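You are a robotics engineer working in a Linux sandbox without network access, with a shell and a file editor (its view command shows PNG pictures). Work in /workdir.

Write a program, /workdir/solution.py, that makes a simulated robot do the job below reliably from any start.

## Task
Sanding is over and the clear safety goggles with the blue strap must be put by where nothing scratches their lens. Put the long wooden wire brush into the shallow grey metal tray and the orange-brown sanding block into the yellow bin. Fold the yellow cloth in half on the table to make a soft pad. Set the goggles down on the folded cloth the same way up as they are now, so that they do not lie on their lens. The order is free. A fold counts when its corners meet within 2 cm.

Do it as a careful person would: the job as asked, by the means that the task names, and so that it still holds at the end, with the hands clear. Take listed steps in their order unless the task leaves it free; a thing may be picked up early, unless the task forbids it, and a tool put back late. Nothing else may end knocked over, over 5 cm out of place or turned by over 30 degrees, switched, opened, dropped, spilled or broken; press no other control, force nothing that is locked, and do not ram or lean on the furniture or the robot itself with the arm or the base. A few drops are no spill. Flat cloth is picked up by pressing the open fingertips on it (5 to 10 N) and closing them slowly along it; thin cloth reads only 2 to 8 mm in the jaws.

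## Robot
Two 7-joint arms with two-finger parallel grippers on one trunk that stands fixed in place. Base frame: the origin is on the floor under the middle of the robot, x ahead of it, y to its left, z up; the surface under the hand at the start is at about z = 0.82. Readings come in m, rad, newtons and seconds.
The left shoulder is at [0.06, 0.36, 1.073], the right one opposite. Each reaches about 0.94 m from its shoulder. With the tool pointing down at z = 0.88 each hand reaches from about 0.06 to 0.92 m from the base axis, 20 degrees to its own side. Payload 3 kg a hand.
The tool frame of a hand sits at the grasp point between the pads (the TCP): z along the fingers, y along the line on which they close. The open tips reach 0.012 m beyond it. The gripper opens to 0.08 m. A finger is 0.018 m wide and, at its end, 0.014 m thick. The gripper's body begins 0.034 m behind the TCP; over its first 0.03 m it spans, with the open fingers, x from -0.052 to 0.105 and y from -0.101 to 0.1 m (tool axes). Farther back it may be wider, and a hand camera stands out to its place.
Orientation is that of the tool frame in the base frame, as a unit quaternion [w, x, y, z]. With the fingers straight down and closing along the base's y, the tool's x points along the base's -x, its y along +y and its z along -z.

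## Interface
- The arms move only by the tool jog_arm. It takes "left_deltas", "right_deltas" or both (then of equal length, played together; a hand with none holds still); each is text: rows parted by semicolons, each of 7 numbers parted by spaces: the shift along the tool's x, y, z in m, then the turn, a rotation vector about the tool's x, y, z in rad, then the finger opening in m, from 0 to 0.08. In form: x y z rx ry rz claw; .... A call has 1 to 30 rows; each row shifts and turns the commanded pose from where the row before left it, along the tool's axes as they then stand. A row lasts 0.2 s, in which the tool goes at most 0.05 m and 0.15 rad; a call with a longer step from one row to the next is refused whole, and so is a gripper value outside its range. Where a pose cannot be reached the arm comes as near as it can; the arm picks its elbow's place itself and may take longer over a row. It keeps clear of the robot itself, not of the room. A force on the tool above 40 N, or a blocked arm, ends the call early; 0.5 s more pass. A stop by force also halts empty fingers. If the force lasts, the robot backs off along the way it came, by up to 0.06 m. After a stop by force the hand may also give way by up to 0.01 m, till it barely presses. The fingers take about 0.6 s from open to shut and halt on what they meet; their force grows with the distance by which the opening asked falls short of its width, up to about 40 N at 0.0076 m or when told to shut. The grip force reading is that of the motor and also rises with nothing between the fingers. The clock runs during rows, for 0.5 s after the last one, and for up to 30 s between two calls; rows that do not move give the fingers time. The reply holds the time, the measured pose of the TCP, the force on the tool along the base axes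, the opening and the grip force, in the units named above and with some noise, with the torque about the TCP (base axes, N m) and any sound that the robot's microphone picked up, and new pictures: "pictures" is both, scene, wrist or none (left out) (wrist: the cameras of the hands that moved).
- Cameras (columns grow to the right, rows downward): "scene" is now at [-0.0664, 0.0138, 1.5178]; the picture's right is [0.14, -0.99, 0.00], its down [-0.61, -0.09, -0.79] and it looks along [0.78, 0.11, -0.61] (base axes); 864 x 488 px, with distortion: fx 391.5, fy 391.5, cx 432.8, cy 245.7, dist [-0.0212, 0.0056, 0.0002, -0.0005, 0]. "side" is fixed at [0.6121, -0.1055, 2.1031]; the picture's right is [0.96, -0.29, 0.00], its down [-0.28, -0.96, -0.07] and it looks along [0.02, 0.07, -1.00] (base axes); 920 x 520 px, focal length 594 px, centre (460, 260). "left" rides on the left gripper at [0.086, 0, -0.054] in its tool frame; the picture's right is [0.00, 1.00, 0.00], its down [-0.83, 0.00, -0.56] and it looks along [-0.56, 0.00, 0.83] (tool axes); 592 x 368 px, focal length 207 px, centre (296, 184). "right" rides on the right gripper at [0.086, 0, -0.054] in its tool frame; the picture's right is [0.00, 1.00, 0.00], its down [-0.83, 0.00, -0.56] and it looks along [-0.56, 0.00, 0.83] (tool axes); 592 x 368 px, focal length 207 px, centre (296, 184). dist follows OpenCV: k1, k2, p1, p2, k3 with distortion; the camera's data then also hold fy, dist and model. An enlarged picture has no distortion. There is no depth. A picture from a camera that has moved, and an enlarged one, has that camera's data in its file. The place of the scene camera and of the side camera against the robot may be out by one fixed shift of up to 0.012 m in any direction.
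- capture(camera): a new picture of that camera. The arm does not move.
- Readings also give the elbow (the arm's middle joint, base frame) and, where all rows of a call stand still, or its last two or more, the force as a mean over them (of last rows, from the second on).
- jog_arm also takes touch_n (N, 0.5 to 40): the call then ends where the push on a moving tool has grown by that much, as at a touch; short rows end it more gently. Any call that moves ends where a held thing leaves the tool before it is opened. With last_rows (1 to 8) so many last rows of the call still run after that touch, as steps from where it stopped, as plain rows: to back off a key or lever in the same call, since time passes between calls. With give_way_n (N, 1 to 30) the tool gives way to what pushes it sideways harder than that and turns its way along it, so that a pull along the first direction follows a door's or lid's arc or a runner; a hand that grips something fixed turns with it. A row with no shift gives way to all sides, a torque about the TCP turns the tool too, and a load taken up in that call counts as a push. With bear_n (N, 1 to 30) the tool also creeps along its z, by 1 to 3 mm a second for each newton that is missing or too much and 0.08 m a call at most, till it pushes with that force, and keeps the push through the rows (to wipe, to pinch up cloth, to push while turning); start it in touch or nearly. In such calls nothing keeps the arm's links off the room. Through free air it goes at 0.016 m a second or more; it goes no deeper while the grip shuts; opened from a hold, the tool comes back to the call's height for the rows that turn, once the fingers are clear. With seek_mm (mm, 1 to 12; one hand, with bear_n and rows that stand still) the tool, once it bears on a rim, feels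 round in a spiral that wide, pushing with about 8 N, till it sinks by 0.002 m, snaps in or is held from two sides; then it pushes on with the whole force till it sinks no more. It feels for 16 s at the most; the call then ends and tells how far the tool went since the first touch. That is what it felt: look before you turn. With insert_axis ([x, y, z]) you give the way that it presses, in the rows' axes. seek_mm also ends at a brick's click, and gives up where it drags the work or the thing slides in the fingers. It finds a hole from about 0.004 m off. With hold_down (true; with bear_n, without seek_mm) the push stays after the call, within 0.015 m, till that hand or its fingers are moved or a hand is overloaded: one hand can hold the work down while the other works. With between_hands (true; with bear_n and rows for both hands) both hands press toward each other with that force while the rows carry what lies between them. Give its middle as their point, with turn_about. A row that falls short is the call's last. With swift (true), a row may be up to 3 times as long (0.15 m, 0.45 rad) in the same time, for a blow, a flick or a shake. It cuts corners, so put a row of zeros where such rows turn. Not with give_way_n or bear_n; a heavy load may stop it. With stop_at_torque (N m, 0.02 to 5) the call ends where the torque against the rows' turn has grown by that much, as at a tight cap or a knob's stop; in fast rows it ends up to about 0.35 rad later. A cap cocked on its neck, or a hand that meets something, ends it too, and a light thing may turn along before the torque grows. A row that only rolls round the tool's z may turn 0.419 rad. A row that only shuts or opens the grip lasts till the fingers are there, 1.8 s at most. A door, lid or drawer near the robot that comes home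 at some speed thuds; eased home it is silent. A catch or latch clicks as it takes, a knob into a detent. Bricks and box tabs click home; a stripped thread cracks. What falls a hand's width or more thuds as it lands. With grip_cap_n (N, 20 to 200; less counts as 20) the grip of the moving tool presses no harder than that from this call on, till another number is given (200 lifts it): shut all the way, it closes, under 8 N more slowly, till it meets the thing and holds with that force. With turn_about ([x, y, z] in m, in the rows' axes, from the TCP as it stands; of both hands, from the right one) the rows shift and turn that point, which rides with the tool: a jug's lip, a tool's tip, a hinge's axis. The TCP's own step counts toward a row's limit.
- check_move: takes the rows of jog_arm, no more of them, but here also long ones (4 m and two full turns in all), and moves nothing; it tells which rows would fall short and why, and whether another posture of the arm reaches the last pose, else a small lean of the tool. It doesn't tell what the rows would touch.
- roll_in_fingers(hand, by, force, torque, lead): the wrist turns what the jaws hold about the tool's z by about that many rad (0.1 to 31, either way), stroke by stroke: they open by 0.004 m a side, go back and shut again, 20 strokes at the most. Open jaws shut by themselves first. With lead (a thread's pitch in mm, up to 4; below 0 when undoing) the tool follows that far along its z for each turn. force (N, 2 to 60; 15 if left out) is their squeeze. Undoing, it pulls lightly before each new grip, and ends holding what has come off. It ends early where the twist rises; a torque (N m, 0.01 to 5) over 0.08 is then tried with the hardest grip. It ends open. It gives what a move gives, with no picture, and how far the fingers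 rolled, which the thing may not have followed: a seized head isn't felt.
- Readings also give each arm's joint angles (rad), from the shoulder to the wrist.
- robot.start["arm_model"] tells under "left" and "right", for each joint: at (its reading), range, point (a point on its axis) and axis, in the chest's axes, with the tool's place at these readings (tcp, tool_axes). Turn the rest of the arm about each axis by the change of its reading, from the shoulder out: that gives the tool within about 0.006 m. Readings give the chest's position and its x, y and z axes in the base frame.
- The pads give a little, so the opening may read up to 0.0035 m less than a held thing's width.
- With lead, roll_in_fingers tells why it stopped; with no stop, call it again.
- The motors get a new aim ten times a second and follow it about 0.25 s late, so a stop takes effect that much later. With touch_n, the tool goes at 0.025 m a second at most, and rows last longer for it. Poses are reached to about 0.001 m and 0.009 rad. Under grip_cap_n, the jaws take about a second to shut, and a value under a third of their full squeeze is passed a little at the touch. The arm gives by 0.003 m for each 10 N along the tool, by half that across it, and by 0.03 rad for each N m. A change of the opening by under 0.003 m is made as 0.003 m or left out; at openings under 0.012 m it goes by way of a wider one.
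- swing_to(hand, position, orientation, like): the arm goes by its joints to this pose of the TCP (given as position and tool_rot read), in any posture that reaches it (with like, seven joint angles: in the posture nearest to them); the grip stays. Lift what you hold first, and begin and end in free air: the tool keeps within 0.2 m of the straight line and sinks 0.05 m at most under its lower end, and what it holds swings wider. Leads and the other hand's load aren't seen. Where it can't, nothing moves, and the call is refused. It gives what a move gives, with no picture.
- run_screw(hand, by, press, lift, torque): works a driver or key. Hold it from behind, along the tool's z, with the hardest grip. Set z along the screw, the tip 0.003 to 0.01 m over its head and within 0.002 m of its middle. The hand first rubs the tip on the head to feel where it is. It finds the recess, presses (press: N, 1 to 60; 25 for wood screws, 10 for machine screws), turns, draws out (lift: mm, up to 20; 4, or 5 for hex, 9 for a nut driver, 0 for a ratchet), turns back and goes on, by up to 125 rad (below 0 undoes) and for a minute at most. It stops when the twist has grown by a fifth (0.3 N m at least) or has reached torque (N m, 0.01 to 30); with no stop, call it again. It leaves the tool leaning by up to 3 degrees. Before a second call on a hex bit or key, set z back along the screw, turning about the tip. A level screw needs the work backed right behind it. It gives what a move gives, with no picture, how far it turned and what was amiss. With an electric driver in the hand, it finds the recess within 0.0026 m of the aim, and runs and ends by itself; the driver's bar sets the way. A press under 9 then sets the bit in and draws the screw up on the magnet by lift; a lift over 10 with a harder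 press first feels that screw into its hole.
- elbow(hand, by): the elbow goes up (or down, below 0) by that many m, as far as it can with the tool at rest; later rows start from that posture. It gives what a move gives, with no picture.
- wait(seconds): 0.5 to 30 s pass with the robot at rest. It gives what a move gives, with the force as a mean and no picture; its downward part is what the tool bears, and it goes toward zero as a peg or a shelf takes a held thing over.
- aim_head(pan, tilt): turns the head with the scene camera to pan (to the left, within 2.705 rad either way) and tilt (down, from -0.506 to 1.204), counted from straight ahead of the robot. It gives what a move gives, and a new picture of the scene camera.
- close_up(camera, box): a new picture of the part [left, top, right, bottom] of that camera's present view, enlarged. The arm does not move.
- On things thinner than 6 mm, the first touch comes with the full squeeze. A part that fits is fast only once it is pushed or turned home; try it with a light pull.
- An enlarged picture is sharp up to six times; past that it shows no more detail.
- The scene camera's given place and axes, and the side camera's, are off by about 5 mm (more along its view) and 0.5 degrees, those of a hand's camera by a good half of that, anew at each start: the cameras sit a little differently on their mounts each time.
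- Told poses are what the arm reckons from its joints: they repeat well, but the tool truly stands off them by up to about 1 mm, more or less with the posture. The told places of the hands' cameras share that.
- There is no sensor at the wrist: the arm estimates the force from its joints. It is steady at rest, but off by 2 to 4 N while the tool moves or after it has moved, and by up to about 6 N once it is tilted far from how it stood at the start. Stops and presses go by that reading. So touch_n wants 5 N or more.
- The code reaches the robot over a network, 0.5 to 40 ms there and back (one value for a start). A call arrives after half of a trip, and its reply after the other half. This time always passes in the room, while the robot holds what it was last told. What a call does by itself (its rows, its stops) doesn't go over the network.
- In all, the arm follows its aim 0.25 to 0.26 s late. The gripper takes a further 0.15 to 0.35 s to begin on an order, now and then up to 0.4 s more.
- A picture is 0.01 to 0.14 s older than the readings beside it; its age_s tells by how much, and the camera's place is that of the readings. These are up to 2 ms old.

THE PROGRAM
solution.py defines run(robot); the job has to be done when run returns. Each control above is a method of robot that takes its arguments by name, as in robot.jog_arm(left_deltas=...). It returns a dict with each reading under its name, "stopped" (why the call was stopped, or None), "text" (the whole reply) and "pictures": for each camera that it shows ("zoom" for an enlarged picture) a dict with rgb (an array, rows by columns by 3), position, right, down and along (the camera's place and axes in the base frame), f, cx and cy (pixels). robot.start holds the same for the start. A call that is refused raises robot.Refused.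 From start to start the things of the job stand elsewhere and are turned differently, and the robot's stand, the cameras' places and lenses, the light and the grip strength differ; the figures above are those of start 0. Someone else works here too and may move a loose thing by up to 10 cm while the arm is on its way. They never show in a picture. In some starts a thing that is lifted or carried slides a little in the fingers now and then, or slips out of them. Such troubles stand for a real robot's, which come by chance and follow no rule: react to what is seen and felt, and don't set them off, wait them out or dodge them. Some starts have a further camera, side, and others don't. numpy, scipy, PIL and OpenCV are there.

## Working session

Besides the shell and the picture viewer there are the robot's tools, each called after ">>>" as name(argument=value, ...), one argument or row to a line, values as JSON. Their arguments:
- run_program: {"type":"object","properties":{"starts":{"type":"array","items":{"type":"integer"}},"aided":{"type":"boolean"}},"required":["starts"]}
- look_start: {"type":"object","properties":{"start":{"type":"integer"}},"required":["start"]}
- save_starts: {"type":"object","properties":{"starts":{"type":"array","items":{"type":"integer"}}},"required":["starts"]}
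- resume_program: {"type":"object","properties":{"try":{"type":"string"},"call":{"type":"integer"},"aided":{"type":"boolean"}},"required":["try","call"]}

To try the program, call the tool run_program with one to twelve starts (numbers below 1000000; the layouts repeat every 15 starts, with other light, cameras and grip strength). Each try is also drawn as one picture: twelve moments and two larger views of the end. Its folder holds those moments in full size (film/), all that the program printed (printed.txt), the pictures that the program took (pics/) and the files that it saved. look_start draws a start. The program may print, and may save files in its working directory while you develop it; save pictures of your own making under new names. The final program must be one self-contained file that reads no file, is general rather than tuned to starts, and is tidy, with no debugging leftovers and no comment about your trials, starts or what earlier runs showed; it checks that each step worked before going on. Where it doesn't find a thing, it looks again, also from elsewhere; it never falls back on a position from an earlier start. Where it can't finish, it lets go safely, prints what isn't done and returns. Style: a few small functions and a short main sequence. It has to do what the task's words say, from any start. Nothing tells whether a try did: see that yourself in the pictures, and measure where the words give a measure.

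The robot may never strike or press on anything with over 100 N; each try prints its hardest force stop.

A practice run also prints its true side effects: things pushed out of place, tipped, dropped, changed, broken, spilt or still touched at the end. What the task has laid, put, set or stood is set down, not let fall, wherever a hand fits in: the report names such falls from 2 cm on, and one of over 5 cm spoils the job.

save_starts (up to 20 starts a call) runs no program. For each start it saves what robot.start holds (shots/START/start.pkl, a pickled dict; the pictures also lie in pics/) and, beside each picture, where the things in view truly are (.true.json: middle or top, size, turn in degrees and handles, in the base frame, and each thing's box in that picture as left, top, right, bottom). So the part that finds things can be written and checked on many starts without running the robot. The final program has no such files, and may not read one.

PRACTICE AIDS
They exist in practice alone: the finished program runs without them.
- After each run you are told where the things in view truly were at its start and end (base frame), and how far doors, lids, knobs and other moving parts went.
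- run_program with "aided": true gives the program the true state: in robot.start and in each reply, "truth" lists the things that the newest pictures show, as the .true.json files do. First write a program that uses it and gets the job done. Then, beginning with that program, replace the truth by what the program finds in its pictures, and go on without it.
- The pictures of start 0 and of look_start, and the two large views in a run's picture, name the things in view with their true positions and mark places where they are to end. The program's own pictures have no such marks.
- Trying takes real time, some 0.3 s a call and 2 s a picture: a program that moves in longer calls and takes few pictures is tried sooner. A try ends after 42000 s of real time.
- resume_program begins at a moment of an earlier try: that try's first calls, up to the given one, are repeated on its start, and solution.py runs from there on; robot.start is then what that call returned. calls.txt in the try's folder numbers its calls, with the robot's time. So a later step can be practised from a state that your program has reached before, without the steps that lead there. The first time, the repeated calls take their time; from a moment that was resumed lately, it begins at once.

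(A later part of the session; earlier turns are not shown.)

>>> run_program(
  starts=[203,204,205,206,207,208,209,210,211,212,213,214],
)

```text
start 203: the program ran to its end; ended at 177 s after 75 calls; force stops 0; side effects: none; picture: runs/022_start203/film.png
truly, at the start (base frame, m): wire brush middle [0.737, 0.155, 0.839], turned -39.0 degrees; silver plug tray top [0.581, -0.2, 0.824], turned 90.0 degrees; sanding block middle [0.743, -0.036, 0.837], turned -134.0 degrees; parts bin middle [0.784, -0.284, 0.87], turned -177.0 degrees; polishing cloth middle [0.499, 0.132, 0.821], its own corners [[0.632, -0.005, 0.821], [0.636, 0.256, 0.821], [0.373, 0.263, 0.821], [0.369, 0.002, 0.821]], 100% lying open; body repair table top top [0.61, -0.1, 0.82], turned 90.0 degrees; safety goggles middle [0.595, 0.431, 0.857], turned -178.0 degrees; plug tray middle [0.581, -0.2, 0.837], turned 90.0 degrees; wheel weight middle [0.774, -0.204, 0.827], turned -165.0 degrees; wheel weight middle [0.782, -0.246, 0.827], turned -176.0 degrees
truly, at the end (base frame, m): wire brush middle [0.584, -0.203, 0.843], turned -114.0 degrees; silver plug tray top [0.581, -0.2, 0.824], turned 90.0 degrees; sanding block middle [0.78, -0.277, 0.845], turned -175.0 degrees; parts bin middle [0.784, -0.284, 0.87], turned -177.0 degrees; polishing cloth middle [0.55, 0.132, 0.822], its own corners [[0.489, -0.003, 0.821], [0.49, 0.258, 0.821], [0.49, 0.259, 0.823], [0.493, 0.001, 0.823]], 56% lying open; body repair table top top [0.61, -0.1, 0.82], turned 90.0 degrees; safety goggles middle [0.551, 0.132, 0.86], turned 0.0 degrees; plug tray middle [0.581, -0.2, 0.837], turned 90.0 degrees
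All done.

start 204: the program ran to its end; ended at 177 s after 75 calls; force stops 0; side effects: none; picture: runs/022_start204/film.png
truly, at the start (base frame, m): wire brush middle [0.825, 0.185, 0.839], turned -8.0 degrees; silver plug tray top [0.571, -0.25, 0.824], turned 90.0 degrees; sanding block middle [0.789, 0.005, 0.837], turned 106.0 degrees; parts bin middle [0.796, -0.286, 0.87], turned -7.0 degrees; polishing cloth middle [0.499, 0.082, 0.821], its own corners [[0.632, -0.055, 0.821], [0.636, 0.206, 0.821], [0.373, 0.213, 0.821], [0.369, -0.048, 0.821]], 100% lying open; body repair table top top [0.61, -0.15, 0.82], turned 90.0 degrees; safety goggles middle [0.582, 0.337, 0.857], turned 168.0 degrees; plug tray middle [0.571, -0.25, 0.837], turned 90.0 degrees
truly, at the end (base frame, m): wire brush middle [0.565, -0.253, 0.843], turned -66.0 degrees; silver plug tray top [0.571, -0.25, 0.824], turned 90.0 degrees; sanding block middle [0.795, -0.295, 0.846], turned -8.0 degrees; parts bin middle [0.796, -0.286, 0.87], turned -7.0 degrees; polishing cloth middle [0.55, 0.078, 0.822], its own corners [[0.489, -0.055, 0.821], [0.491, 0.206, 0.821], [0.49, 0.206, 0.823], [0.493, -0.053, 0.823]], 57% lying open; body repair table top top [0.61, -0.15, 0.82], turned 90.0 degrees; safety goggles middle [0.548, 0.076, 0.86], turned 3.0 degrees; plug tray middle [0.571, -0.25, 0.837], turned 90.0 degrees
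All done.

start 205: the program ran to its end; ended at 175 s after 75 calls; force stops 0; side effects: none; picture: runs/022_start205/film.png
truly, at the start (base frame, m): wire brush middle [0.708, 0.034, 0.839], turned 92.0 degrees; silver plug tray top [0.45, -0.234, 0.824], turned 90.0 degrees; sanding block middle [0.656, -0.23, 0.837], turned 134.0 degrees; parts bin middle [0.826, -0.421, 0.87], turned -3.0 degrees; polishing cloth middle [0.499, 0.132, 0.821], its own corners [[0.632, -0.005, 0.821], [0.636, 0.256, 0.821], [0.373, 0.263, 0.821], [0.369, 0.002, 0.821]], 100% lying open; body repair table top top [0.61, -0.1, 0.82], turned 90.0 degrees; safety goggles middle [0.52, 0.484, 0.857], turned -177.0 degrees; plug tray middle [0.45, -0.234, 0.837], turned 90.0 degrees; felt pad middle [0.8, 0.53, 0.84], turned -180.0 degrees; wheel weight middle [0.778, -0.458, 0.827], turned -14.0 degrees
truly, at the end (base frame, m): wire brush middle [0.453, -0.234, 0.843], turned 66.0 degrees; silver plug tray top [0.45, -0.234, 0.824], turned 90.0 degrees; sanding block middle [0.825, -0.428, 0.845], turned 176.0 degrees; parts bin middle [0.826, -0.421, 0.87], turned -3.0 degrees; polishing cloth middle [0.55, 0.133, 0.822], its own corners [[0.486, 0.0, 0.821], [0.493, 0.261, 0.821], [0.492, 0.261, 0.823], [0.49, 0.003, 0.823]], 54% lying open; body repair table top top [0.61, -0.1, 0.82], turned 90.0 degrees; safety goggles middle [0.549, 0.136, 0.86], turned 0.0 degrees; plug tray middle [0.45, -0.234, 0.837], turned 90.0 degrees
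All done.

start 206: the program ran to its end; ended at 253 s after 103 calls; force stops 0; side effects: none; picture: runs/022_start206/film.png
truly, at the start (base frame, m): wire brush middle [0.891, 0.02, 0.839], turned -163.0 degrees; silver plug tray top [0.686, -0.4, 0.824], turned 90.0 degrees; sanding block middle [0.926, -0.196, 0.837], turned -177.0 degrees; parts bin middle [0.898, -0.417, 0.87], turned 92.0 degrees; polishing cloth middle [0.599, -0.068, 0.821], its own corners [[0.732, -0.205, 0.821], [0.736, 0.056, 0.821], [0.473, 0.063, 0.821], [0.469, -0.198, 0.821]], 100% lying open; body repair table top top [0.71, -0.3, 0.82], turned 90.0 degrees; safety goggles middle [0.64, 0.264, 0.857], turned -12.0 degrees; plug tray middle [0.686, -0.4, 0.837], turned 90.0 degrees
truly, at the end (base frame, m): wire brush middle [0.686, -0.399, 0.843], turned 90.0 degrees; silver plug tray top [0.686, -0.4, 0.824], turned 90.0 degrees; sanding block middle [0.92, -0.412, 0.847], turned 92.0 degrees; parts bin middle [0.898, -0.417, 0.87], turned 92.0 degrees; polishing cloth middle [0.649, -0.071, 0.822], its own corners [[0.583, -0.202, 0.821], [0.591, 0.058, 0.821], [0.591, 0.056, 0.823], [0.588, -0.2, 0.823]], 56% lying open; body repair table top top [0.71, -0.3, 0.82], turned 90.0 degrees; safety goggles middle [0.649, -0.07, 0.859], turned 179.0 degrees
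block: the jaws missed the block
All done.

start 207: the program ran to its end; ended at 199 s after 87 calls; force stops 0; side effects: none; picture: runs/022_start207/film.png
truly, at the start (base frame, m): wire brush middle [0.869, 0.199, 0.839], turned 98.0 degrees; silver plug tray top [0.5, -0.2, 0.824], turned 90.0 degrees; sanding block middle [0.774, 0.001, 0.837], turned -120.0 degrees; parts bin middle [0.731, -0.334, 0.87], turned -114.0 degrees; polishing cloth middle [0.499, 0.131, 0.821], its own corners [[0.632, -0.005, 0.821], [0.636, 0.255, 0.821], [0.373, 0.262, 0.821], [0.369, 0.002, 0.821]], 100% lying open; body repair table top top [0.61, -0.1, 0.82], turned 90.0 degrees; safety goggles middle [0.518, 0.402, 0.857], turned 141.0 degrees; plug tray middle [0.5, -0.2, 0.837], turned 90.0 degrees; wheel weight middle [0.67, -0.257, 0.827], turned -103.0 degrees; wheel weight middle [0.655, -0.307, 0.827], turned -101.0 degrees
truly, at the end (base frame, m): wire brush middle [0.494, -0.202, 0.843], turned 66.0 degrees; silver plug tray top [0.5, -0.2, 0.824], turned 90.0 degrees; sanding block middle [0.708, -0.332, 0.847], turned -111.0 degrees; parts bin middle [0.731, -0.334, 0.87], turned -114.0 degrees; polishing cloth middle [0.549, 0.13, 0.822], its own corners [[0.487, -0.003, 0.821], [0.491, 0.257, 0.821], [0.49, 0.258, 0.823], [0.49, 0.0, 0.823]], 55% lying open; body repair table top top [0.61, -0.1, 0.82], turned 90.0 degrees; safety goggles middle [0.55, 0.128, 0.86], turned 1.0 degrees; plug tray middle [0.5, -0.2, 0.837], turned 90.0 degrees; wheel weight middle [0.655, -0.307, 0.827], turned -101.0 degrees; wheel weight middle [0.67, -0.257, 0.827], turned -103.0 degrees
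block: the jaws missed the block
All done.

start 208: the program ran to its end; ended at 331 s after 149 calls; force stops 0; side effects: none; picture: runs/022_start208/film.png
truly, at the start (base frame, m): wire brush middle [0.868, 0.238, 0.839], turned -14.0 degrees; silver plug tray top [0.5, -0.394, 0.824], turned 90.0 degrees; sanding block middle [0.908, -0.081, 0.837], turned -57.0 degrees; parts bin middle [0.88, -0.427, 0.87], turned 75.0 degrees; polishing cloth middle [0.549, -0.019, 0.821], its own corners [[0.682, -0.155, 0.821], [0.686, 0.105, 0.821], [0.423, 0.112, 0.821], [0.419, -0.148, 0.821]], 100% lying open; body repair table top top [0.66, -0.25, 0.82], turned 90.0 degrees; safety goggles middle [0.556, 0.281, 0.857], turned 139.0 degrees; plug tray middle [0.5, -0.394, 0.837], turned 90.0 degrees
truly, at the end (base frame, m): wire brush middle [0.501, -0.402, 0.843], turned -89.0 degrees; silver plug tray top [0.5, -0.394, 0.824], turned 90.0 degrees; sanding block middle [0.852, -0.27, 0.837], turned 11.0 degrees; parts bin middle [0.88, -0.427, 0.87], turned 75.0 degrees; polishing cloth middle [0.601, -0.016, 0.822], its own corners [[0.541, -0.15, 0.821], [0.542, 0.111, 0.821], [0.542, 0.112, 0.823], [0.543, -0.146, 0.823]], 55% lying open; body repair table top top [0.66, -0.25, 0.82], turned 90.0 degrees; safety goggles middle [0.601, -0.019, 0.859], turned -3.0 degrees; plug tray middle [0.5, -0.394, 0.837], turned 90.0 degrees
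block: it slipped out of the jaws
block: no hand reaches the block
block: no hand reaches the block
block: no hand reaches the block
block: no hand reaches the block
block: no hand reaches the block
block: no hand reaches the block
block: no hand reaches the block
block: no hand reaches the block
goggles: it slipped out of the jaws
block: no hand reaches the block
block: no hand reaches the block
block: no hand reaches the block
block: no hand reaches the block
block: no hand reaches the block
block: no hand reaches the block
block: no hand reaches the block
block: no hand reaches the block
block: no hand reaches the block
block: no hand reaches the block
Not done: block into the bin (no hand reaches the block)

start 209: the program ran to its end; ended at 172 s after 75 calls; force stops 0; side effects: none; picture: runs/022_start209/film.png
truly, at the start (base frame, m): wire brush middle [0.892, 0.08, 0.839], turned -159.0 degrees; silver plug tray top [0.559, -0.35, 0.824], turned 90.0 degrees; sanding block middle [0.741, -0.166, 0.837], turned -83.0 degrees; parts bin middle [0.829, -0.418, 0.87], turned 156.0 degrees; polishing cloth middle [0.549, -0.019, 0.821], its own corners [[0.682, -0.155, 0.821], [0.686, 0.105, 0.821], [0.423, 0.112, 0.821], [0.419, -0.148, 0.821]], 100% lying open; body repair table top top [0.66, -0.25, 0.82], turned 90.0 degrees; safety goggles middle [0.521, 0.272, 0.857], turned -148.0 degrees; plug tray middle [0.559, -0.35, 0.837], turned 90.0 degrees; felt pad middle [0.85, 0.38, 0.84], turned -180.0 degrees
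truly, at the end (base frame, m): wire brush middle [0.567, -0.346, 0.843], turned 90.0 degrees; silver plug tray top [0.559, -0.35, 0.824], turned 90.0 degrees; sanding block middle [0.838, -0.405, 0.846], turned -26.0 degrees; parts bin middle [0.829, -0.418, 0.87], turned 156.0 degrees; polishing cloth middle [0.597, -0.023, 0.822], its own corners [[0.533, -0.154, 0.821], [0.541, 0.106, 0.821], [0.539, 0.105, 0.822], [0.535, -0.152, 0.823]], 55% lying open; body repair table top top [0.66, -0.25, 0.82], turned 90.0 degrees; safety goggles middle [0.595, -0.021, 0.86], turned 0.0 degrees; plug tray middle [0.559, -0.35, 0.837], turned 90.0 degrees
All done.

start 210: the program ran to its end; ended at 290 s after 124 calls; force stops 0; side effects: none; picture: runs/022_start210/film.png
truly, at the start (base frame, m): wire brush middle [0.852, 0.223, 0.839], turned 51.0 degrees; silver plug tray top [0.644, -0.3, 0.824], turned 90.0 degrees; sanding block middle [0.88, -0.091, 0.837], turned -30.0 degrees; parts bin middle [0.896, -0.365, 0.87], turned -157.0 degrees; polishing cloth middle [0.599, 0.032, 0.821], its own corners [[0.732, -0.105, 0.821], [0.736, 0.156, 0.821], [0.473, 0.163, 0.821], [0.469, -0.098, 0.821]], 100% lying open; body repair table top top [0.71, -0.2, 0.82], turned 90.0 degrees; safety goggles middle [0.609, 0.33, 0.857], turned 111.0 degrees; plug tray middle [0.644, -0.3, 0.837], turned 90.0 degrees
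truly, at the end (base frame, m): wire brush middle [0.646, -0.301, 0.843], turned -91.0 degrees; silver plug tray top [0.644, -0.3, 0.824], turned 90.0 degrees; sanding block middle [0.887, -0.351, 0.846], turned -157.0 degrees; parts bin middle [0.896, -0.365, 0.87], turned -157.0 degrees; polishing cloth middle [0.65, 0.034, 0.822], its own corners [[0.589, -0.1, 0.821], [0.592, 0.161, 0.821], [0.591, 0.162, 0.823], [0.591, -0.096, 0.823]], 55% lying open; body repair table top top [0.71, -0.2, 0.82], turned 90.0 degrees; safety goggles middle [0.649, 0.032, 0.86], turned 3.0 degrees; plug tray middle [0.644, -0.3, 0.837], turned 90.0 degrees
block: the jaws missed the block
brush: it slipped out of the jaws
All done.

start 211: the program ran to its end; ended at 266 s after 115 calls; force stops 0; side effects: none; picture: runs/022_start211/film.png
truly, at the start (base frame, m): wire brush middle [0.892, 0.23, 0.839], turned -37.0 degrees; silver plug tray top [0.665, -0.3, 0.824], turned 90.0 degrees; sanding block middle [0.83, 0.042, 0.837], turned 47.0 degrees; parts bin middle [0.888, -0.324, 0.87], turned 28.0 degrees; polishing cloth middle [0.599, 0.031, 0.821], its own corners [[0.732, -0.105, 0.821], [0.736, 0.155, 0.821], [0.473, 0.162, 0.821], [0.469, -0.098, 0.821]], 100% lying open; body repair table top top [0.71, -0.2, 0.82], turned 90.0 degrees; safety goggles middle [0.661, 0.373, 0.857], turned -26.0 degrees; plug tray middle [0.665, -0.3, 0.837], turned 90.0 degrees
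truly, at the end (base frame, m): wire brush middle [0.651, -0.31, 0.838], turned -90.0 degrees; silver plug tray top [0.665, -0.3, 0.824], turned 90.0 degrees; sanding block middle [0.894, -0.33, 0.845], turned 28.0 degrees; parts bin middle [0.888, -0.324, 0.87], turned 28.0 degrees; polishing cloth middle [0.653, 0.03, 0.822], its own corners [[0.59, -0.103, 0.821], [0.595, 0.157, 0.821], [0.595, 0.159, 0.823], [0.594, -0.099, 0.823]], 58% lying open; body repair table top top [0.71, -0.2, 0.82], turned 90.0 degrees; safety goggles middle [0.656, 0.031, 0.86], turned 1.0 degrees; plug tray middle [0.665, -0.3, 0.837], turned 90.0 degrees
brush: the jaws missed the brush
brush: it slipped out of the jaws
brush: it slipped out of the jaws
All done.

start 212: the program ran to its end; ended at 313 s after 135 calls; force stops 0; side effects: none; picture: runs/022_start212/film.png
truly, at the start (base frame, m): wire brush middle [0.834, 0.076, 0.839], turned -35.0 degrees; silver plug tray top [0.527, -0.4, 0.824], turned 90.0 degrees; sanding block middle [0.744, -0.091, 0.837], turned 70.0 degrees; parts bin middle [0.756, -0.341, 0.87], turned -137.0 degrees; polishing cloth middle [0.499, -0.068, 0.821], its own corners [[0.632, -0.205, 0.821], [0.636, 0.056, 0.821], [0.373, 0.063, 0.821], [0.369, -0.198, 0.821]], 100% lying open; body repair table top top [0.61, -0.3, 0.82], turned 90.0 degrees; safety goggles middle [0.538, 0.246, 0.857], turned -113.0 degrees; wheel weight middle [0.697, -0.286, 0.827], turned -125.0 degrees; wheel weight middle [0.731, -0.246, 0.827], turned -126.0 degrees; wheel weight middle [0.73, -0.313, 0.827], turned -136.0 degrees; wheel weight middle [0.762, -0.28, 0.827], turned -148.0 degrees; plug tray middle [0.527, -0.4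, 0.837], turned 90.0 degrees; felt pad middle [0.8, 0.33, 0.84], turned -180.0 degrees
truly, at the end (base frame, m): wire brush middle [0.526, -0.4, 0.843], turned 114.0 degrees; silver plug tray top [0.527, -0.4, 0.824], turned 90.0 degrees; sanding block middle [0.742, -0.324, 0.847], turned 43.0 degrees; parts bin middle [0.756, -0.341, 0.87], turned -137.0 degrees; polishing cloth middle [0.55, -0.07, 0.822], its own corners [[0.489, -0.203, 0.821], [0.492, 0.057, 0.821], [0.492, 0.059, 0.823], [0.492, -0.199, 0.823]], 57% lying open; body repair table top top [0.61, -0.3, 0.82], turned 90.0 degrees; safety goggles middle [0.55, -0.07, 0.86], turned 3.0 degrees; plug tray middle [0.527, -0.4, 0.837], turned 90.0 degrees
block: it slipped out of the jaws
brush: it slipped out of the jaws
brush: it slipped out of the jaws
goggles: it slipped out of the jaws
All done.

start 213: the program ran to its end; ended at 178 s after 77 calls; force stops 0; side effects: none; picture: runs/022_start213/film.png
truly, at the start (base frame, m): wire brush middle [0.829, 0.208, 0.839], turned 75.0 degrees; silver plug tray top [0.5, -0.275, 0.824], turned 90.0 degrees; sanding block middle [0.871, -0.073, 0.837], turned 163.0 degrees; parts bin middle [0.784, -0.283, 0.87], turned -79.0 degrees; polishing cloth middle [0.549, 0.081, 0.821], its own corners [[0.682, -0.055, 0.821], [0.686, 0.205, 0.821], [0.423, 0.212, 0.821], [0.419, -0.048, 0.821]], 100% lying open; body repair table top top [0.66, -0.15, 0.82], turned 90.0 degrees; safety goggles middle [0.533, 0.397, 0.857], turned 134.0 degrees; plug tray middle [0.5, -0.275, 0.837], turned 90.0 degrees; wheel weight middle [0.69, -0.254, 0.827], turned -69.0 degrees; wheel weight middle [0.736, -0.245, 0.827],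 turned -91.0 degrees; wheel weight middle [0.706, -0.303, 0.827], turned -67.0 degrees; wheel weight middle [0.747, -0.29, 0.827], turned -78.0 degrees; felt pad middle [0.85, 0.48, 0.84], turned -180.0 degrees
truly, at the end (base frame, m): wire brush middle [0.493, -0.269, 0.843], turned 66.0 degrees; silver plug tray top [0.5, -0.275, 0.824], turned 90.0 degrees; sanding block middle [0.765, -0.294, 0.847], turned 100.0 degrees; parts bin middle [0.784, -0.283, 0.87], turned -79.0 degrees; polishing cloth middle [0.604, 0.085, 0.822], its own corners [[0.538, -0.045, 0.821], [0.55, 0.212, 0.821], [0.549, 0.215, 0.823], [0.542, -0.044, 0.823]], 55% lying open; body repair table top top [0.66, -0.15, 0.82], turned 90.0 degrees; safety goggles middle [0.602, 0.082, 0.86], turned 1.0 degrees; plug tray middle [0.5, -0.275, 0.837], turned 90.0 degrees
All done.

start 214: the program ran to its end; ended at 174 s after 75 calls; force stops 0; side effects: none; picture: runs/022_start214/film.png
truly, at the start (base frame, m): wire brush middle [0.854, 0.219, 0.839], turned 27.0 degrees; silver plug tray top [0.617, -0.25, 0.824], turned 90.0 degrees; sanding block middle [0.762, 0.037, 0.837], turned 141.0 degrees; parts bin middle [0.828, -0.401, 0.87], turned -20.0 degrees; polishing cloth middle [0.549, 0.081, 0.821], its own corners [[0.682, -0.055, 0.821], [0.686, 0.205, 0.821], [0.423, 0.212, 0.821], [0.419, -0.048, 0.821]], 100% lying open; body repair table top top [0.66, -0.15, 0.82], turned 90.0 degrees; safety goggles middle [0.459, 0.414, 0.857], turned -144.0 degrees; plug tray middle [0.617, -0.25, 0.837], turned 90.0 degrees
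truly, at the end (base frame, m): wire brush middle [0.618, -0.247, 0.843], turned -66.0 degrees; silver plug tray top [0.617, -0.25, 0.824], turned 90.0 degrees; sanding block middle [0.824, -0.419, 0.846], turned 159.0 degrees; parts bin middle [0.828, -0.401, 0.87], turned -20.0 degrees; polishing cloth middle [0.599, 0.081, 0.822], its own corners [[0.535, -0.051, 0.821], [0.543, 0.21, 0.821], [0.541, 0.21, 0.823], [0.539, -0.048, 0.823]], 56% lying open; body repair table top top [0.66, -0.15, 0.82], turned 90.0 degrees; safety goggles middle [0.597, 0.083, 0.86], turned 3.0 degrees; plug tray middle [0.617, -0.25, 0.837], turned 90.0 degrees
All done.
```

View /workdir/runs/022_start208/film.png

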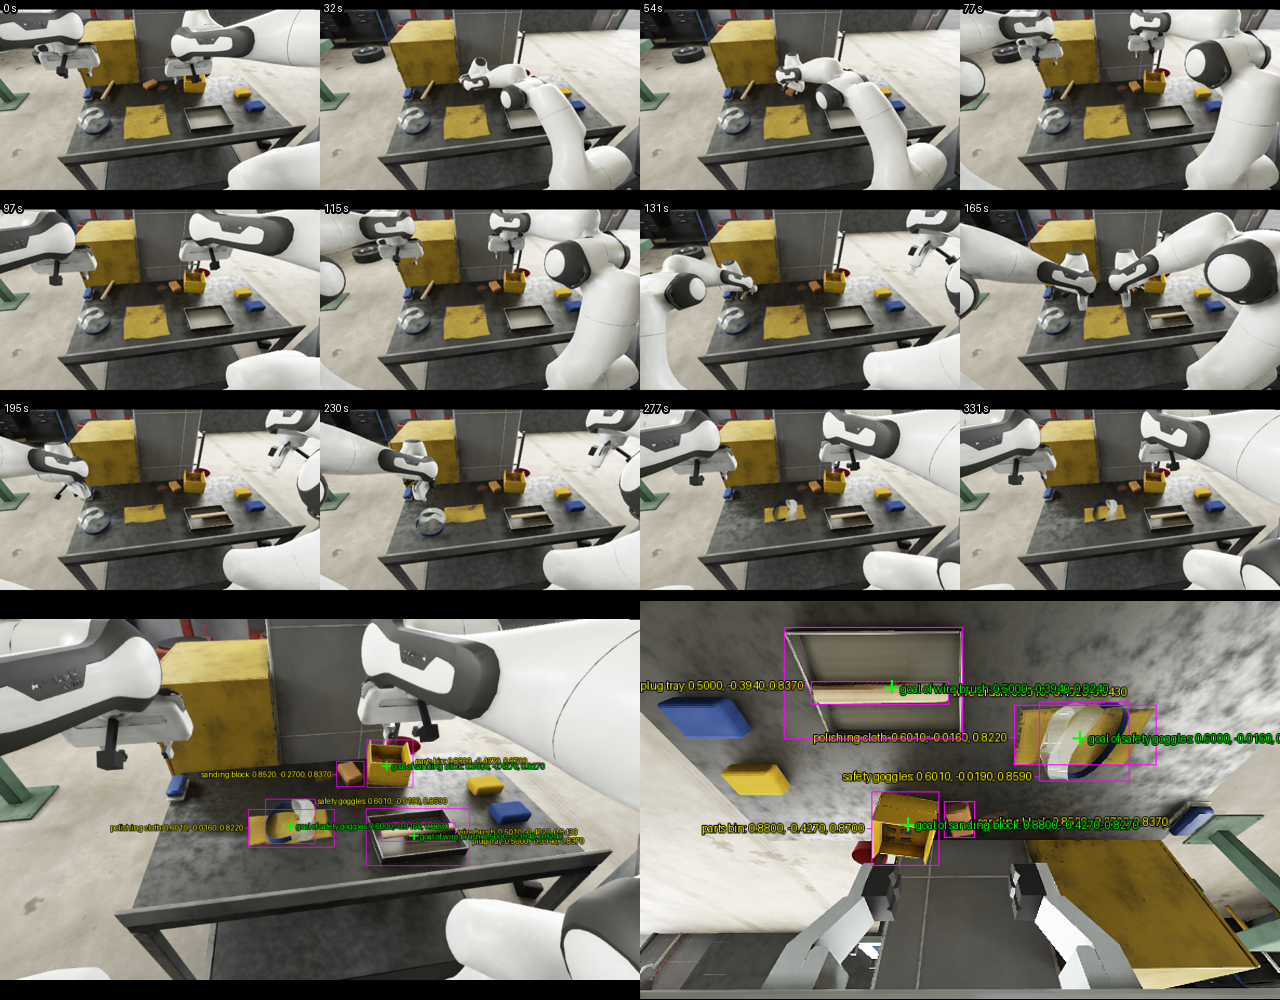

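```bash
cd /workdir && cp -r dev /tmp/dev_022 && cp solution.py /tmp/solution_022.py && cut -c1-200 runs/022_start208/calls.txt | sed -n 1,50p; ls runs/022_start208/pics | head -50
```

```text
1 1.6 s jog_arm
2 1.6 s capture
3 1.6 s capture
4 21.4 s jog_arm
5 24.9 s jog_arm
6 24.9 s capture
7 26.6 s jog_arm
8 32.3 s jog_arm
9 34.6 s jog_arm
10 35.9 s jog_arm
11 40.0 s jog_arm
12 41.9 s jog_arm
13 41.9 s capture
14 46.6 s jog_arm
15 46.6 s capture
16 48.2 s jog_arm
17 53.6 s jog_arm
18 56.3 s jog_arm
19 58.1 s jog_arm
20 61.1 s jog_arm
21 62.0 s jog_arm
22 63.5 s jog_arm
23 67.2 s jog_arm
24 67.2 s capture
25 67.2 s capture
26 71.0 s capture
27 71.0 s capture
28 77.3 s jog_arm
29 77.3 s capture
30 77.3 s capture
31 83.8 s jog_arm
32 83.8 s capture
33 83.8 s capture
34 90.2 s jog_arm
35 90.2 s capture
36 90.2 s capture
37 96.5 s jog_arm
38 96.5 s capture
39 96.5 s capture
40 102.7 s jog_arm
41 102.7 s capture
42 102.8 s capture
43 109.0 s jog_arm
44 109.0 s capture
45 109.0 s capture
46 115.2 s jog_arm
47 115.2 s capture
48 115.2 s capture
49 122.1 s jog_arm
50 124.2 s jog_arm
000_left.json
000_left.png
000_right.json
000_right.png
000_scene.json
000_scene.png
000_side.json
000_side.png
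002_left.json
002_left.png
003_right.json
003_right.png
007_right.json
007_right.png
017_right.json
017_right.png
020_right.json
020_right.png
032_left.json
032_left.png
033_right.json
033_right.png
034_left.json
034_left.png
035_right.json
035_right.png
038_left.json
038_left.png
039_right.json
039_right.png
042_left.json
042_left.png
043_right.json
043_right.png
046_left.json
046_left.png
047_right.json
047_right.png
050_left.json
050_left.png
051_right.json
051_right.png
054_left.json
054_left.png
055_right.json
055_right.png
058_left.json
058_left.png
059_right.json
059_right.png
```

```bash
cd /workdir
cat dev/t_plan.py; cat dev/drop_hook.py; cat dev/build.sh; cat dev/sub.py; nproc; ls dev
```

```text
import sys,time; sys.path.insert(0,'/workdir/dev')
from data import *
def mk(s):
    class R: start=pickle.load(open(f'/workdir/shots/{s}/start.pkl','rb'))
    b=Bench(R); T=things(s)
    b.places={n:true_place(T[k]) for n,k in NAMES.items()}
    views=[x[2] for x in shots([s])]
    b.true_far=T['body repair table top']['top'][0]+0.308; b.seen_far=far_edge_of(views); b.far_edge=b.true_far-0.005
    b.map_fixtures(views)
    return b
def f(p): return f"{p.cost:4.1f} {p.grip.hand[0]} s{p.grip.along*1000:3.0f} ypr {np.degrees(wrapped(p.pose[[3,5,4]])).round()} z{(p.pose[2]-TABLE)*1000:3.0f} r{stretch(p.grip.hand,p.pose):.3f}"
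def sim(b,name):
    out=[]
    for k in range(4):
        t0=time.time()
        try:
            p=plan_taking(b,name); h=p.grip.hand; dt=time.time()-t0
            if p.grip.handle is FINGERTIPS:
                way=b.free_spots(name,shoulder(h))[0,:2]-b.places[name][:2]; way*=min(1,0.09/np.linalg.norm(way)); b.places[name]=b.places[name]+[*way,0]
                out.append(f'DRAG {f(p)} by {way.round(3)}'); continue
            b.held[h]=Load(name,p.grip,p.pose[2]-TABLE-HANDLES[name].height,[],[])
            q=plan_putting(b,h,p.spot)
        except Trouble as e: out.append(str(e)); b.held={}; break
        out.append(f'take {f(p)} -> {"goal" if p.spot is None else "RELAY "+str(q.spot[:2].round(2))} {f(q)} ({dt:.1f}s)'); b.held={}; b.places[name]=q.spot[:3]
        if p.spot is None: break
    return out
if __name__=='__main__':
  for s in eval(sys.argv[1]):
    b=mk(s); print('==',s,'far err',b.seen_far and round(b.seen_far-b.true_far,3))
    for name in (sys.argv[2].split(',') if len(sys.argv)>2 else ('block','brush','goggles')):
        if name=='goggles': c=b.places.pop('cloth'); b.places['pad']=c+[0.05,0,0]; b.names[0]='pad'
        for o in sim(b,name): print('  ',name[:5],o)


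# ---- development: recovery test, the jaws open once on the way into the bin
_carry=carry; _dropped=[]
def carry(bench,hand,pose):
    if not _dropped and margin('block',pose[[0,1,3]],bench.places['bin'])>-0.07:
        a=bench.arms; start=a.pose(hand)
        _carry(bench,hand,pose); _dropped.append(1)
        u=int(abs(bench.robot.start['left_position'][0])*1e4)%4
        way=(start-pose)[:2]; way/=np.linalg.norm(way)
        if u: a.go({hand:[a.pose(hand)+np.r_[way*(0.1,0.17,0.22)[u-1],0.01*(u==3),0,0,0]]})
        if u==3: p=a.pose(hand); p[4]=0.55; a.move({hand:[p]})
        _log('DROP variant',u); a.grip({hand:OPEN}); raise Trouble('test drop %d'%u)
    _carry(bench,hand,pose)
def _run(robot):
    bench=Bench(robot); attempt(bench,Bench.survey,["cloth","bin","tray","block","brush","goggles"])
    print('result',attempt(bench,put_away,'block'),bench.unsettled)
BUDGET=100
cd /workdir/dev && cat p1_*.py p2_*.py p3_*.py p4_*.py p5_*.py p6_*.py p7_*.py p8_*.py > main.py
if [ "$1" = dev ]; then cat main.py devlog.py > ../solution.py; fi
if [ "$1" = final ]; then cp main.py ../solution.py; fi
def sub(f,*pairs):
    f='/workdir/dev/'+f; s=open(f).read()
    for a,b in zip(pairs[::2],pairs[1::2]):
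        assert a in s,(f,a); s=s.replace(a,b)
    open(f,'w').write(s)
2
__pycache__
brief.py
build.sh
data.py
devlog.py
drop_hook.py
joints.py
lg.sh
lib.py
m.jpg
m2.jpg
main.py
mont.py
p1_shapes.py
p2_see.py
p3_move.py
p4_plan.py
p5_bench.py
p6_job.py
p7_cloth.py
p8_main.py
pinches.py
sc0.jpg
sc1.jpg
sd0.jpg
sd1.jpg
sub.py
summ.py
t_bin.py
t_bin2.py
t_carry.py
t_fit.py
t_plan.py
t_see.py
t_top.py
```

```bash
cd /workdir && cat dev/lib.py; cat dev/devlog.py 2>/dev/null | head -120
```

```text
import numpy as np, cv2
from scipy.spatial.transform import Rotation as Rot, Slerp
HANDS=('left','right')
def q2R(q): return Rot.from_quat([q[1],q[2],q[3],q[0]]).as_matrix()
def R2q(R):
    x,y,z,w=Rot.from_matrix(R).as_quat(); return [float(w),float(x),float(y),float(z)]
def rx(a): return Rot.from_rotvec([a,0,0]).as_matrix()
def ry(a): return Rot.from_rotvec([0,a,0]).as_matrix()
def rz(a): return Rot.from_rotvec([0,0,a]).as_matrix()
DOWN=np.diag([-1.,1,-1])
def down(yaw=0,pitch=0,roll=0):
    """yaw 0: camera toward the robot. pitch>0: fingers point away from the camera side (camera sinks)"""
    return rz(yaw)@DOWN@ry(-pitch)@rx(roll)
D=np.radians
class Bot:
    def __init__(s,robot):
        s.r=robot; s.last=robot.start; s.claw={h:robot.start[h+'_grip_width'] for h in HANDS}; s.truth={}
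        s.note(robot.start)
    def note(s,r):
        if 'left_position' in r: s.last=r
        for t in r.get('truth',[]) or []: s.truth[t['name']]=t
        return r
    def pose(s,h): return np.array(s.last[h+'_position']),q2R(s.last[h+'_tool_rot'])
    def rows(s,h,way,n_each):
        p,R=s.pose(h); out=[]; c0=s.claw[h]
        for (p1,R1,c),n in zip(way,n_each):
            c=c0 if c is None else c
            p0,R0=p,R; rv=Rot.from_matrix(R0.T@R1).as_rotvec()
            for k in range(1,n+1):
                pk=p0+(np.array(p1)-p0)*k/n; Rk=R0@Rot.from_rotvec(rv*k/n).as_matrix()
                out.append(np.r_[R.T@(pk-p),rv/n,np.clip(c0+(c-c0)*k/n,0,0.08)]); p,R=pk,Rk
            c0=c
        s.claw[h]=c0
        return out
    def move(s,ways,step=0.04,turn=0.12,nmin=1,hold=0,**kw):
        hs=list(ways); m=len(ways[hs[0]]); ns=[nmin]*m
        for h in hs:
            p,R=s.pose(h)
            for i,(p1,R1,c) in enumerate(ways[h]):
                ns[i]=max(ns[i],int(np.ceil(np.linalg.norm(np.array(p1)-p)/step)),int(np.ceil(Rot.from_matrix(R.T@R1).magnitude()/turn))); p,R=np.array(p1),R1
        rows={h:s.rows(h,ways[h],ns) for h in hs}
        for h in hs: rows[h]+=[np.r_[np.zeros(6),s.claw[h]]]*hold
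        n=len(rows[hs[0]]); pics=kw.pop('pictures',None)
        for i in range(0,n,30):
            a={h+'_deltas':'; '.join(' '.join('%.5f'%v for v in r) for r in rows[h][i:i+30]) for h in hs}
            if pics and i+30>=n: a['pictures']=pics
            r=s.note(s.r.jog_arm(**a,**kw))
            if r['stopped']: print('   stopped:',r['stopped']); break
        return r
    def go(s,h,p,R=None,claw=None,**kw):
        return s.move({h:[(p,s.pose(h)[1] if R is None else R,claw)]},**kw)
    def state(s,tag=''):
        print(tag,'t',s.last['t'],*[f"| {h[0]} {s.last[h+'_position']} F {s.last[h+'_ft_force']} w {s.last[h+'_grip_width']} g {s.last[h+'_gripper_force']}" for h in HANDS])
    def zoom(s,cam,pic,X,half):
        u,v=proj(pic,X); H,W=pic['rgb'].shape[:2]; hw=half*W/H
        u=min(max(u,hw),W-hw); v=min(max(v,half),H-half)
        return s.note(s.r.close_up(camera=cam,box=[int(u-hw),int(v-half),int(u+hw),int(v+half)]))['pictures']['zoom']
def proj(p,X):
    d=np.array(X,float)-p['position']
    return np.stack([d@p['right'],d@p['down']],-1)/(d@p['along'])[...,None]*p['f']+[p['cx'],p['cy']]
def back(p,uv,z):
    uv=np.array(uv,float); d=((uv[...,0]-p['cx'])/p['f'])[...,None]*p['right']+((uv[...,1]-p['cy'])/p['f'])[...,None]*p['down']+np.array(p['along'])
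    return p['position']+d*((z-p['position'][2])/d[...,2])[...,None]
def layout(robot):
    import pickle
    for s in range(15):
        d=pickle.load(open(f'/workdir/shots/{s}/start.pkl','rb'))
        if np.allclose(d['left_position'],robot.start['left_position'],atol=0.003): return s
def load(f):
    import json
    p=json.load(open(f+'.json')); p={k:np.array(v) if isinstance(v,list) else v for k,v in p.items()}; p['rgb']=cv2.imread(f+'.png')[...,::-1]; return p
def layout(robot):
    G=[(0.609,0.33),(0.661,0.373),(0.538,0.246),(0.533,0.397),(0.459,0.414),(0.455,0.379),(0.51,0.365),(0.503,0.469),(0.595,0.431),(0.582,0.337),(0.52,0.484),(0.64,0.264),(0.518,0.402),(0.556,0.281),(0.521,0.272)]
    g=[t for t in robot.start['truth'] if t['name']=='safety goggles'][0]['centre'][:2]
    return int(np.argmin(np.linalg.norm(np.array(G)-g,axis=1)))
def projd(p,X):
    d=X-p['position']; x=d@p['right']/(d@p['along']); y=d@p['down']/(d@p['along'])
    if 'dist' in p:
        k1,k2,p1,p2,k3=p['dist']; r=x*x+y*y; g=1+k1*r+k2*r*r+k3*r**3
        x,y=x*g+2*p1*x*y+p2*(r+2*x*x),y*g+p1*(r+2*y*y)+2*p2*x*y
    return x*p['f']+p['cx'],y*p.get('fy',p['f'])+p['cy']


# ---- development logging
import pickle, time as _time
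_N={'brush':'wire brush','block':'sanding block','goggles':'safety goggles','tray':'plug tray','bin':'parts bin','cloth':'polishing cloth','pad':'polishing cloth'}
class _L: n=0; truth={}; f=None; t=0; views=[]; cur={}; bench=None
def _log(*a):
    print(f'[{_L.n:3d} {_L.t:5.1f}]',*a,file=_L.f,flush=True)
def _fp(p): return ' '.join(f'{v*1000:.0f}' for v in p[:3])+' ypr '+' '.join(f'{v:.0f}' for v in np.degrees(wrapped(p[[3,5,4]])))
class _Over(Exception): pass
BUDGET=230
class _Spy:
    def __init__(s,r):
        s._r=r; s.start=r.start; s.Refused=r.Refused; s._t(r.start)
    def _t(s,r):
        _L.cur={t['name']:t for t in r.get('truth') or []}; _L.t=r.get('t',_L.t); held=[_N[l.name] for l in _L.bench.held.values()] if _L.bench else []
        for k,t in _L.cur.items():
            o=_L.truth.get(k)
            if o and 'centre' in t and k not in held and k!='wheel weight' and k!='car sponge' and np.linalg.norm(np.subtract(t['centre'],o['centre']))>0.012: _log('  ** MOVED',k,o['centre'],'->',t['centre'],t.get('yaw'),t.get('tilt'))
        _L.truth.update(_L.cur)
    def __getattr__(s,k):
        def call(**kw):
            if _L.n>BUDGET: raise _Over()
            r=getattr(s._r,k)(**kw); _L.n+=1; s._t(r)
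            if k=='jog_arm':
                o=[]
                for h in HANDS:
                    if h+'_deltas' in kw:
                        w,x,y,z=r[h+'_tool_rot']; p=np.r_[r[h+'_position'],(Rotation.from_quat([x,y,z,w])*Rotation.from_matrix(DOWN)).as_euler('ZXY')]
                        o.append(f"{h[0]}x{kw[h+'_deltas'].count(';')+1} {_fp(p)} w{r[h+'_grip_width']*1000:.1f} F{np.round(r[h+'_ft_force']).astype(int).tolist()} j{np.round(r[h+'_joint angles'],1).tolist()}")
                extra=[l for l in r['text'].splitlines() if any(w in l.lower() for w in('sound','heard','short','thud'))]
                _log(' | '.join(o),{a:b for a,b in kw.items() if 'deltas' not in a} or '',(r['stopped'] or '')[:90],*extra)
            elif k!='capture': _log(k,kw if k!='check_move' else '',r.get('stopped') or '')
            return r
        return call
def _tp(name):
    t=_L.cur.get(_N[name])
    if not t: return None
    return np.array([*t['centre'][:2],np.radians(t.get('yaw',0))]),t
_locate=locate
def locate(view,shape,near,radius,*a,**k):
    name=([n for n in SHAPES if SHAPES[n] is shape]+[n for n in TOPPLED if any(s is shape for s in TOPPLED[n])])[0]; R=_locate(view,shape,near,radius,*a,**k); fit,_,place,_=R; t=_tp(name); e=''
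    if t: e=f"err {np.round((place-t[0])[:2]*1000)} {np.degrees(wrapped(place[2]-t[0][2],SHAPES[name].period)):.0f} tilt {t[1].get('tilt')} z {t[1].get('foot_top_z')}"
    if fit>0.35 and radius<0.2: _log(f'   fit {name if SHAPES[name] is shape else name.upper()+str(int(shape.solid is BLOCK))} {fit:.2f} {np.round(place[:2]*1000)} {np.degrees(wrapped(place[2])):.0f}',e)
    return R
_vi=View.__init__
def _vinit(s,p,g,h=()): _L.hiding=h; _vi(s,p,g,h)
View.__init__=_vinit
def _inhand(b,h):
    t=_L.cur.get(_N[b.held[h].name])
    if not t: return '?'
    p=b.arms.pose(h); return f"at {np.round((np.array(t['centre'])-p[:3])@axes_of(p*[1,1,1,1,0,0])*1000)} yaw {np.degrees(wrapped(np.radians(t['yaw'])-p[3],np.pi)):.0f} tilt {t['tilt']}"
_ld=lay_double
def lay_double(*a):
    _ld(*a); g=a[0].fold_gap; t=_L.cur.get('polishing cloth'); e=''
    if t: C=np.array(t['own_corners']); D=np.linalg.norm(C[:,None]-C[None],axis=2)+np.eye(4)*9; e=np.round(D.min(1)*1000)
    _log('   FOLDGAP',round(g*1000),'true',e); return g
_cc=cloth_corners
def cloth_corners(v,p,side):
    c=_cc(v,p,side); t=_L.cur.get('polishing cloth')
    if t: C=np.array(t['own_corners'])[:,:2]; _log('   corners',np.round(c*1000).tolist(),'err',[np.round((x-C[np.argmin(np.linalg.norm(C-x,axis=1))])*1000).tolist() for x in c])
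    return c
_view=Bench.view
def _v(self,hand):
    v=_view(self,hand); _L.bench=self; _log(' view',hand,*[f"HELD {l.name} {_inhand(self,h)}" for h,l in self.held.items()])
    _L.views.append(dict(n=_L.n,hand=hand,pose=self.arms.pose(hand),width=self.arms.width(hand),grey=self.grey[hand],hiding=_L.hiding,truth=_L.cur,places=dict(self.places),held={h:(l.name,l.parts) for h,l in self.held.items()}))
    pickle.dump(_L.views,open('views.pkl','wb'))
    return v
Bench.view=_v
def _wrap(name):
    f=globals()[name]
    def g(*a,**k):
        t0=_time.process_time()
        try: r=f(*a,**k)
        except Trouble as e: _log(name,'TROUBLE',e); raise
        if isinstance(r,Plan): _log(f'  {name} cost {r.cost:.1f} {r.grip.hand} s{r.grip.along*1000:.0f} {_fp(r.pose)} r{stretch(r.grip.hand,r.pose):.3f}','RELAY' if name=='plan_taking' and r.spot is not None else '',f'{_time.process_time()-t0:.1f}s')
        else: _log(name,'done',[x for x in a if isinstance(x,str)])
        return r
    globals()[name]=g
for _k in ('plan_taking','plan_putting','take','put','let_go','put_away','fold','pinch','drag'):
    if _k in globals(): _wrap(_k)
_run=run
def run(robot):
    _L.f=open('log.txt','w')
    try: _run(_Spy(robot))
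    except _Over: print('OVER BUDGET')
    print('calls',_L.n,'t',_L.t,'cpu',round(_time.process_time()))
```

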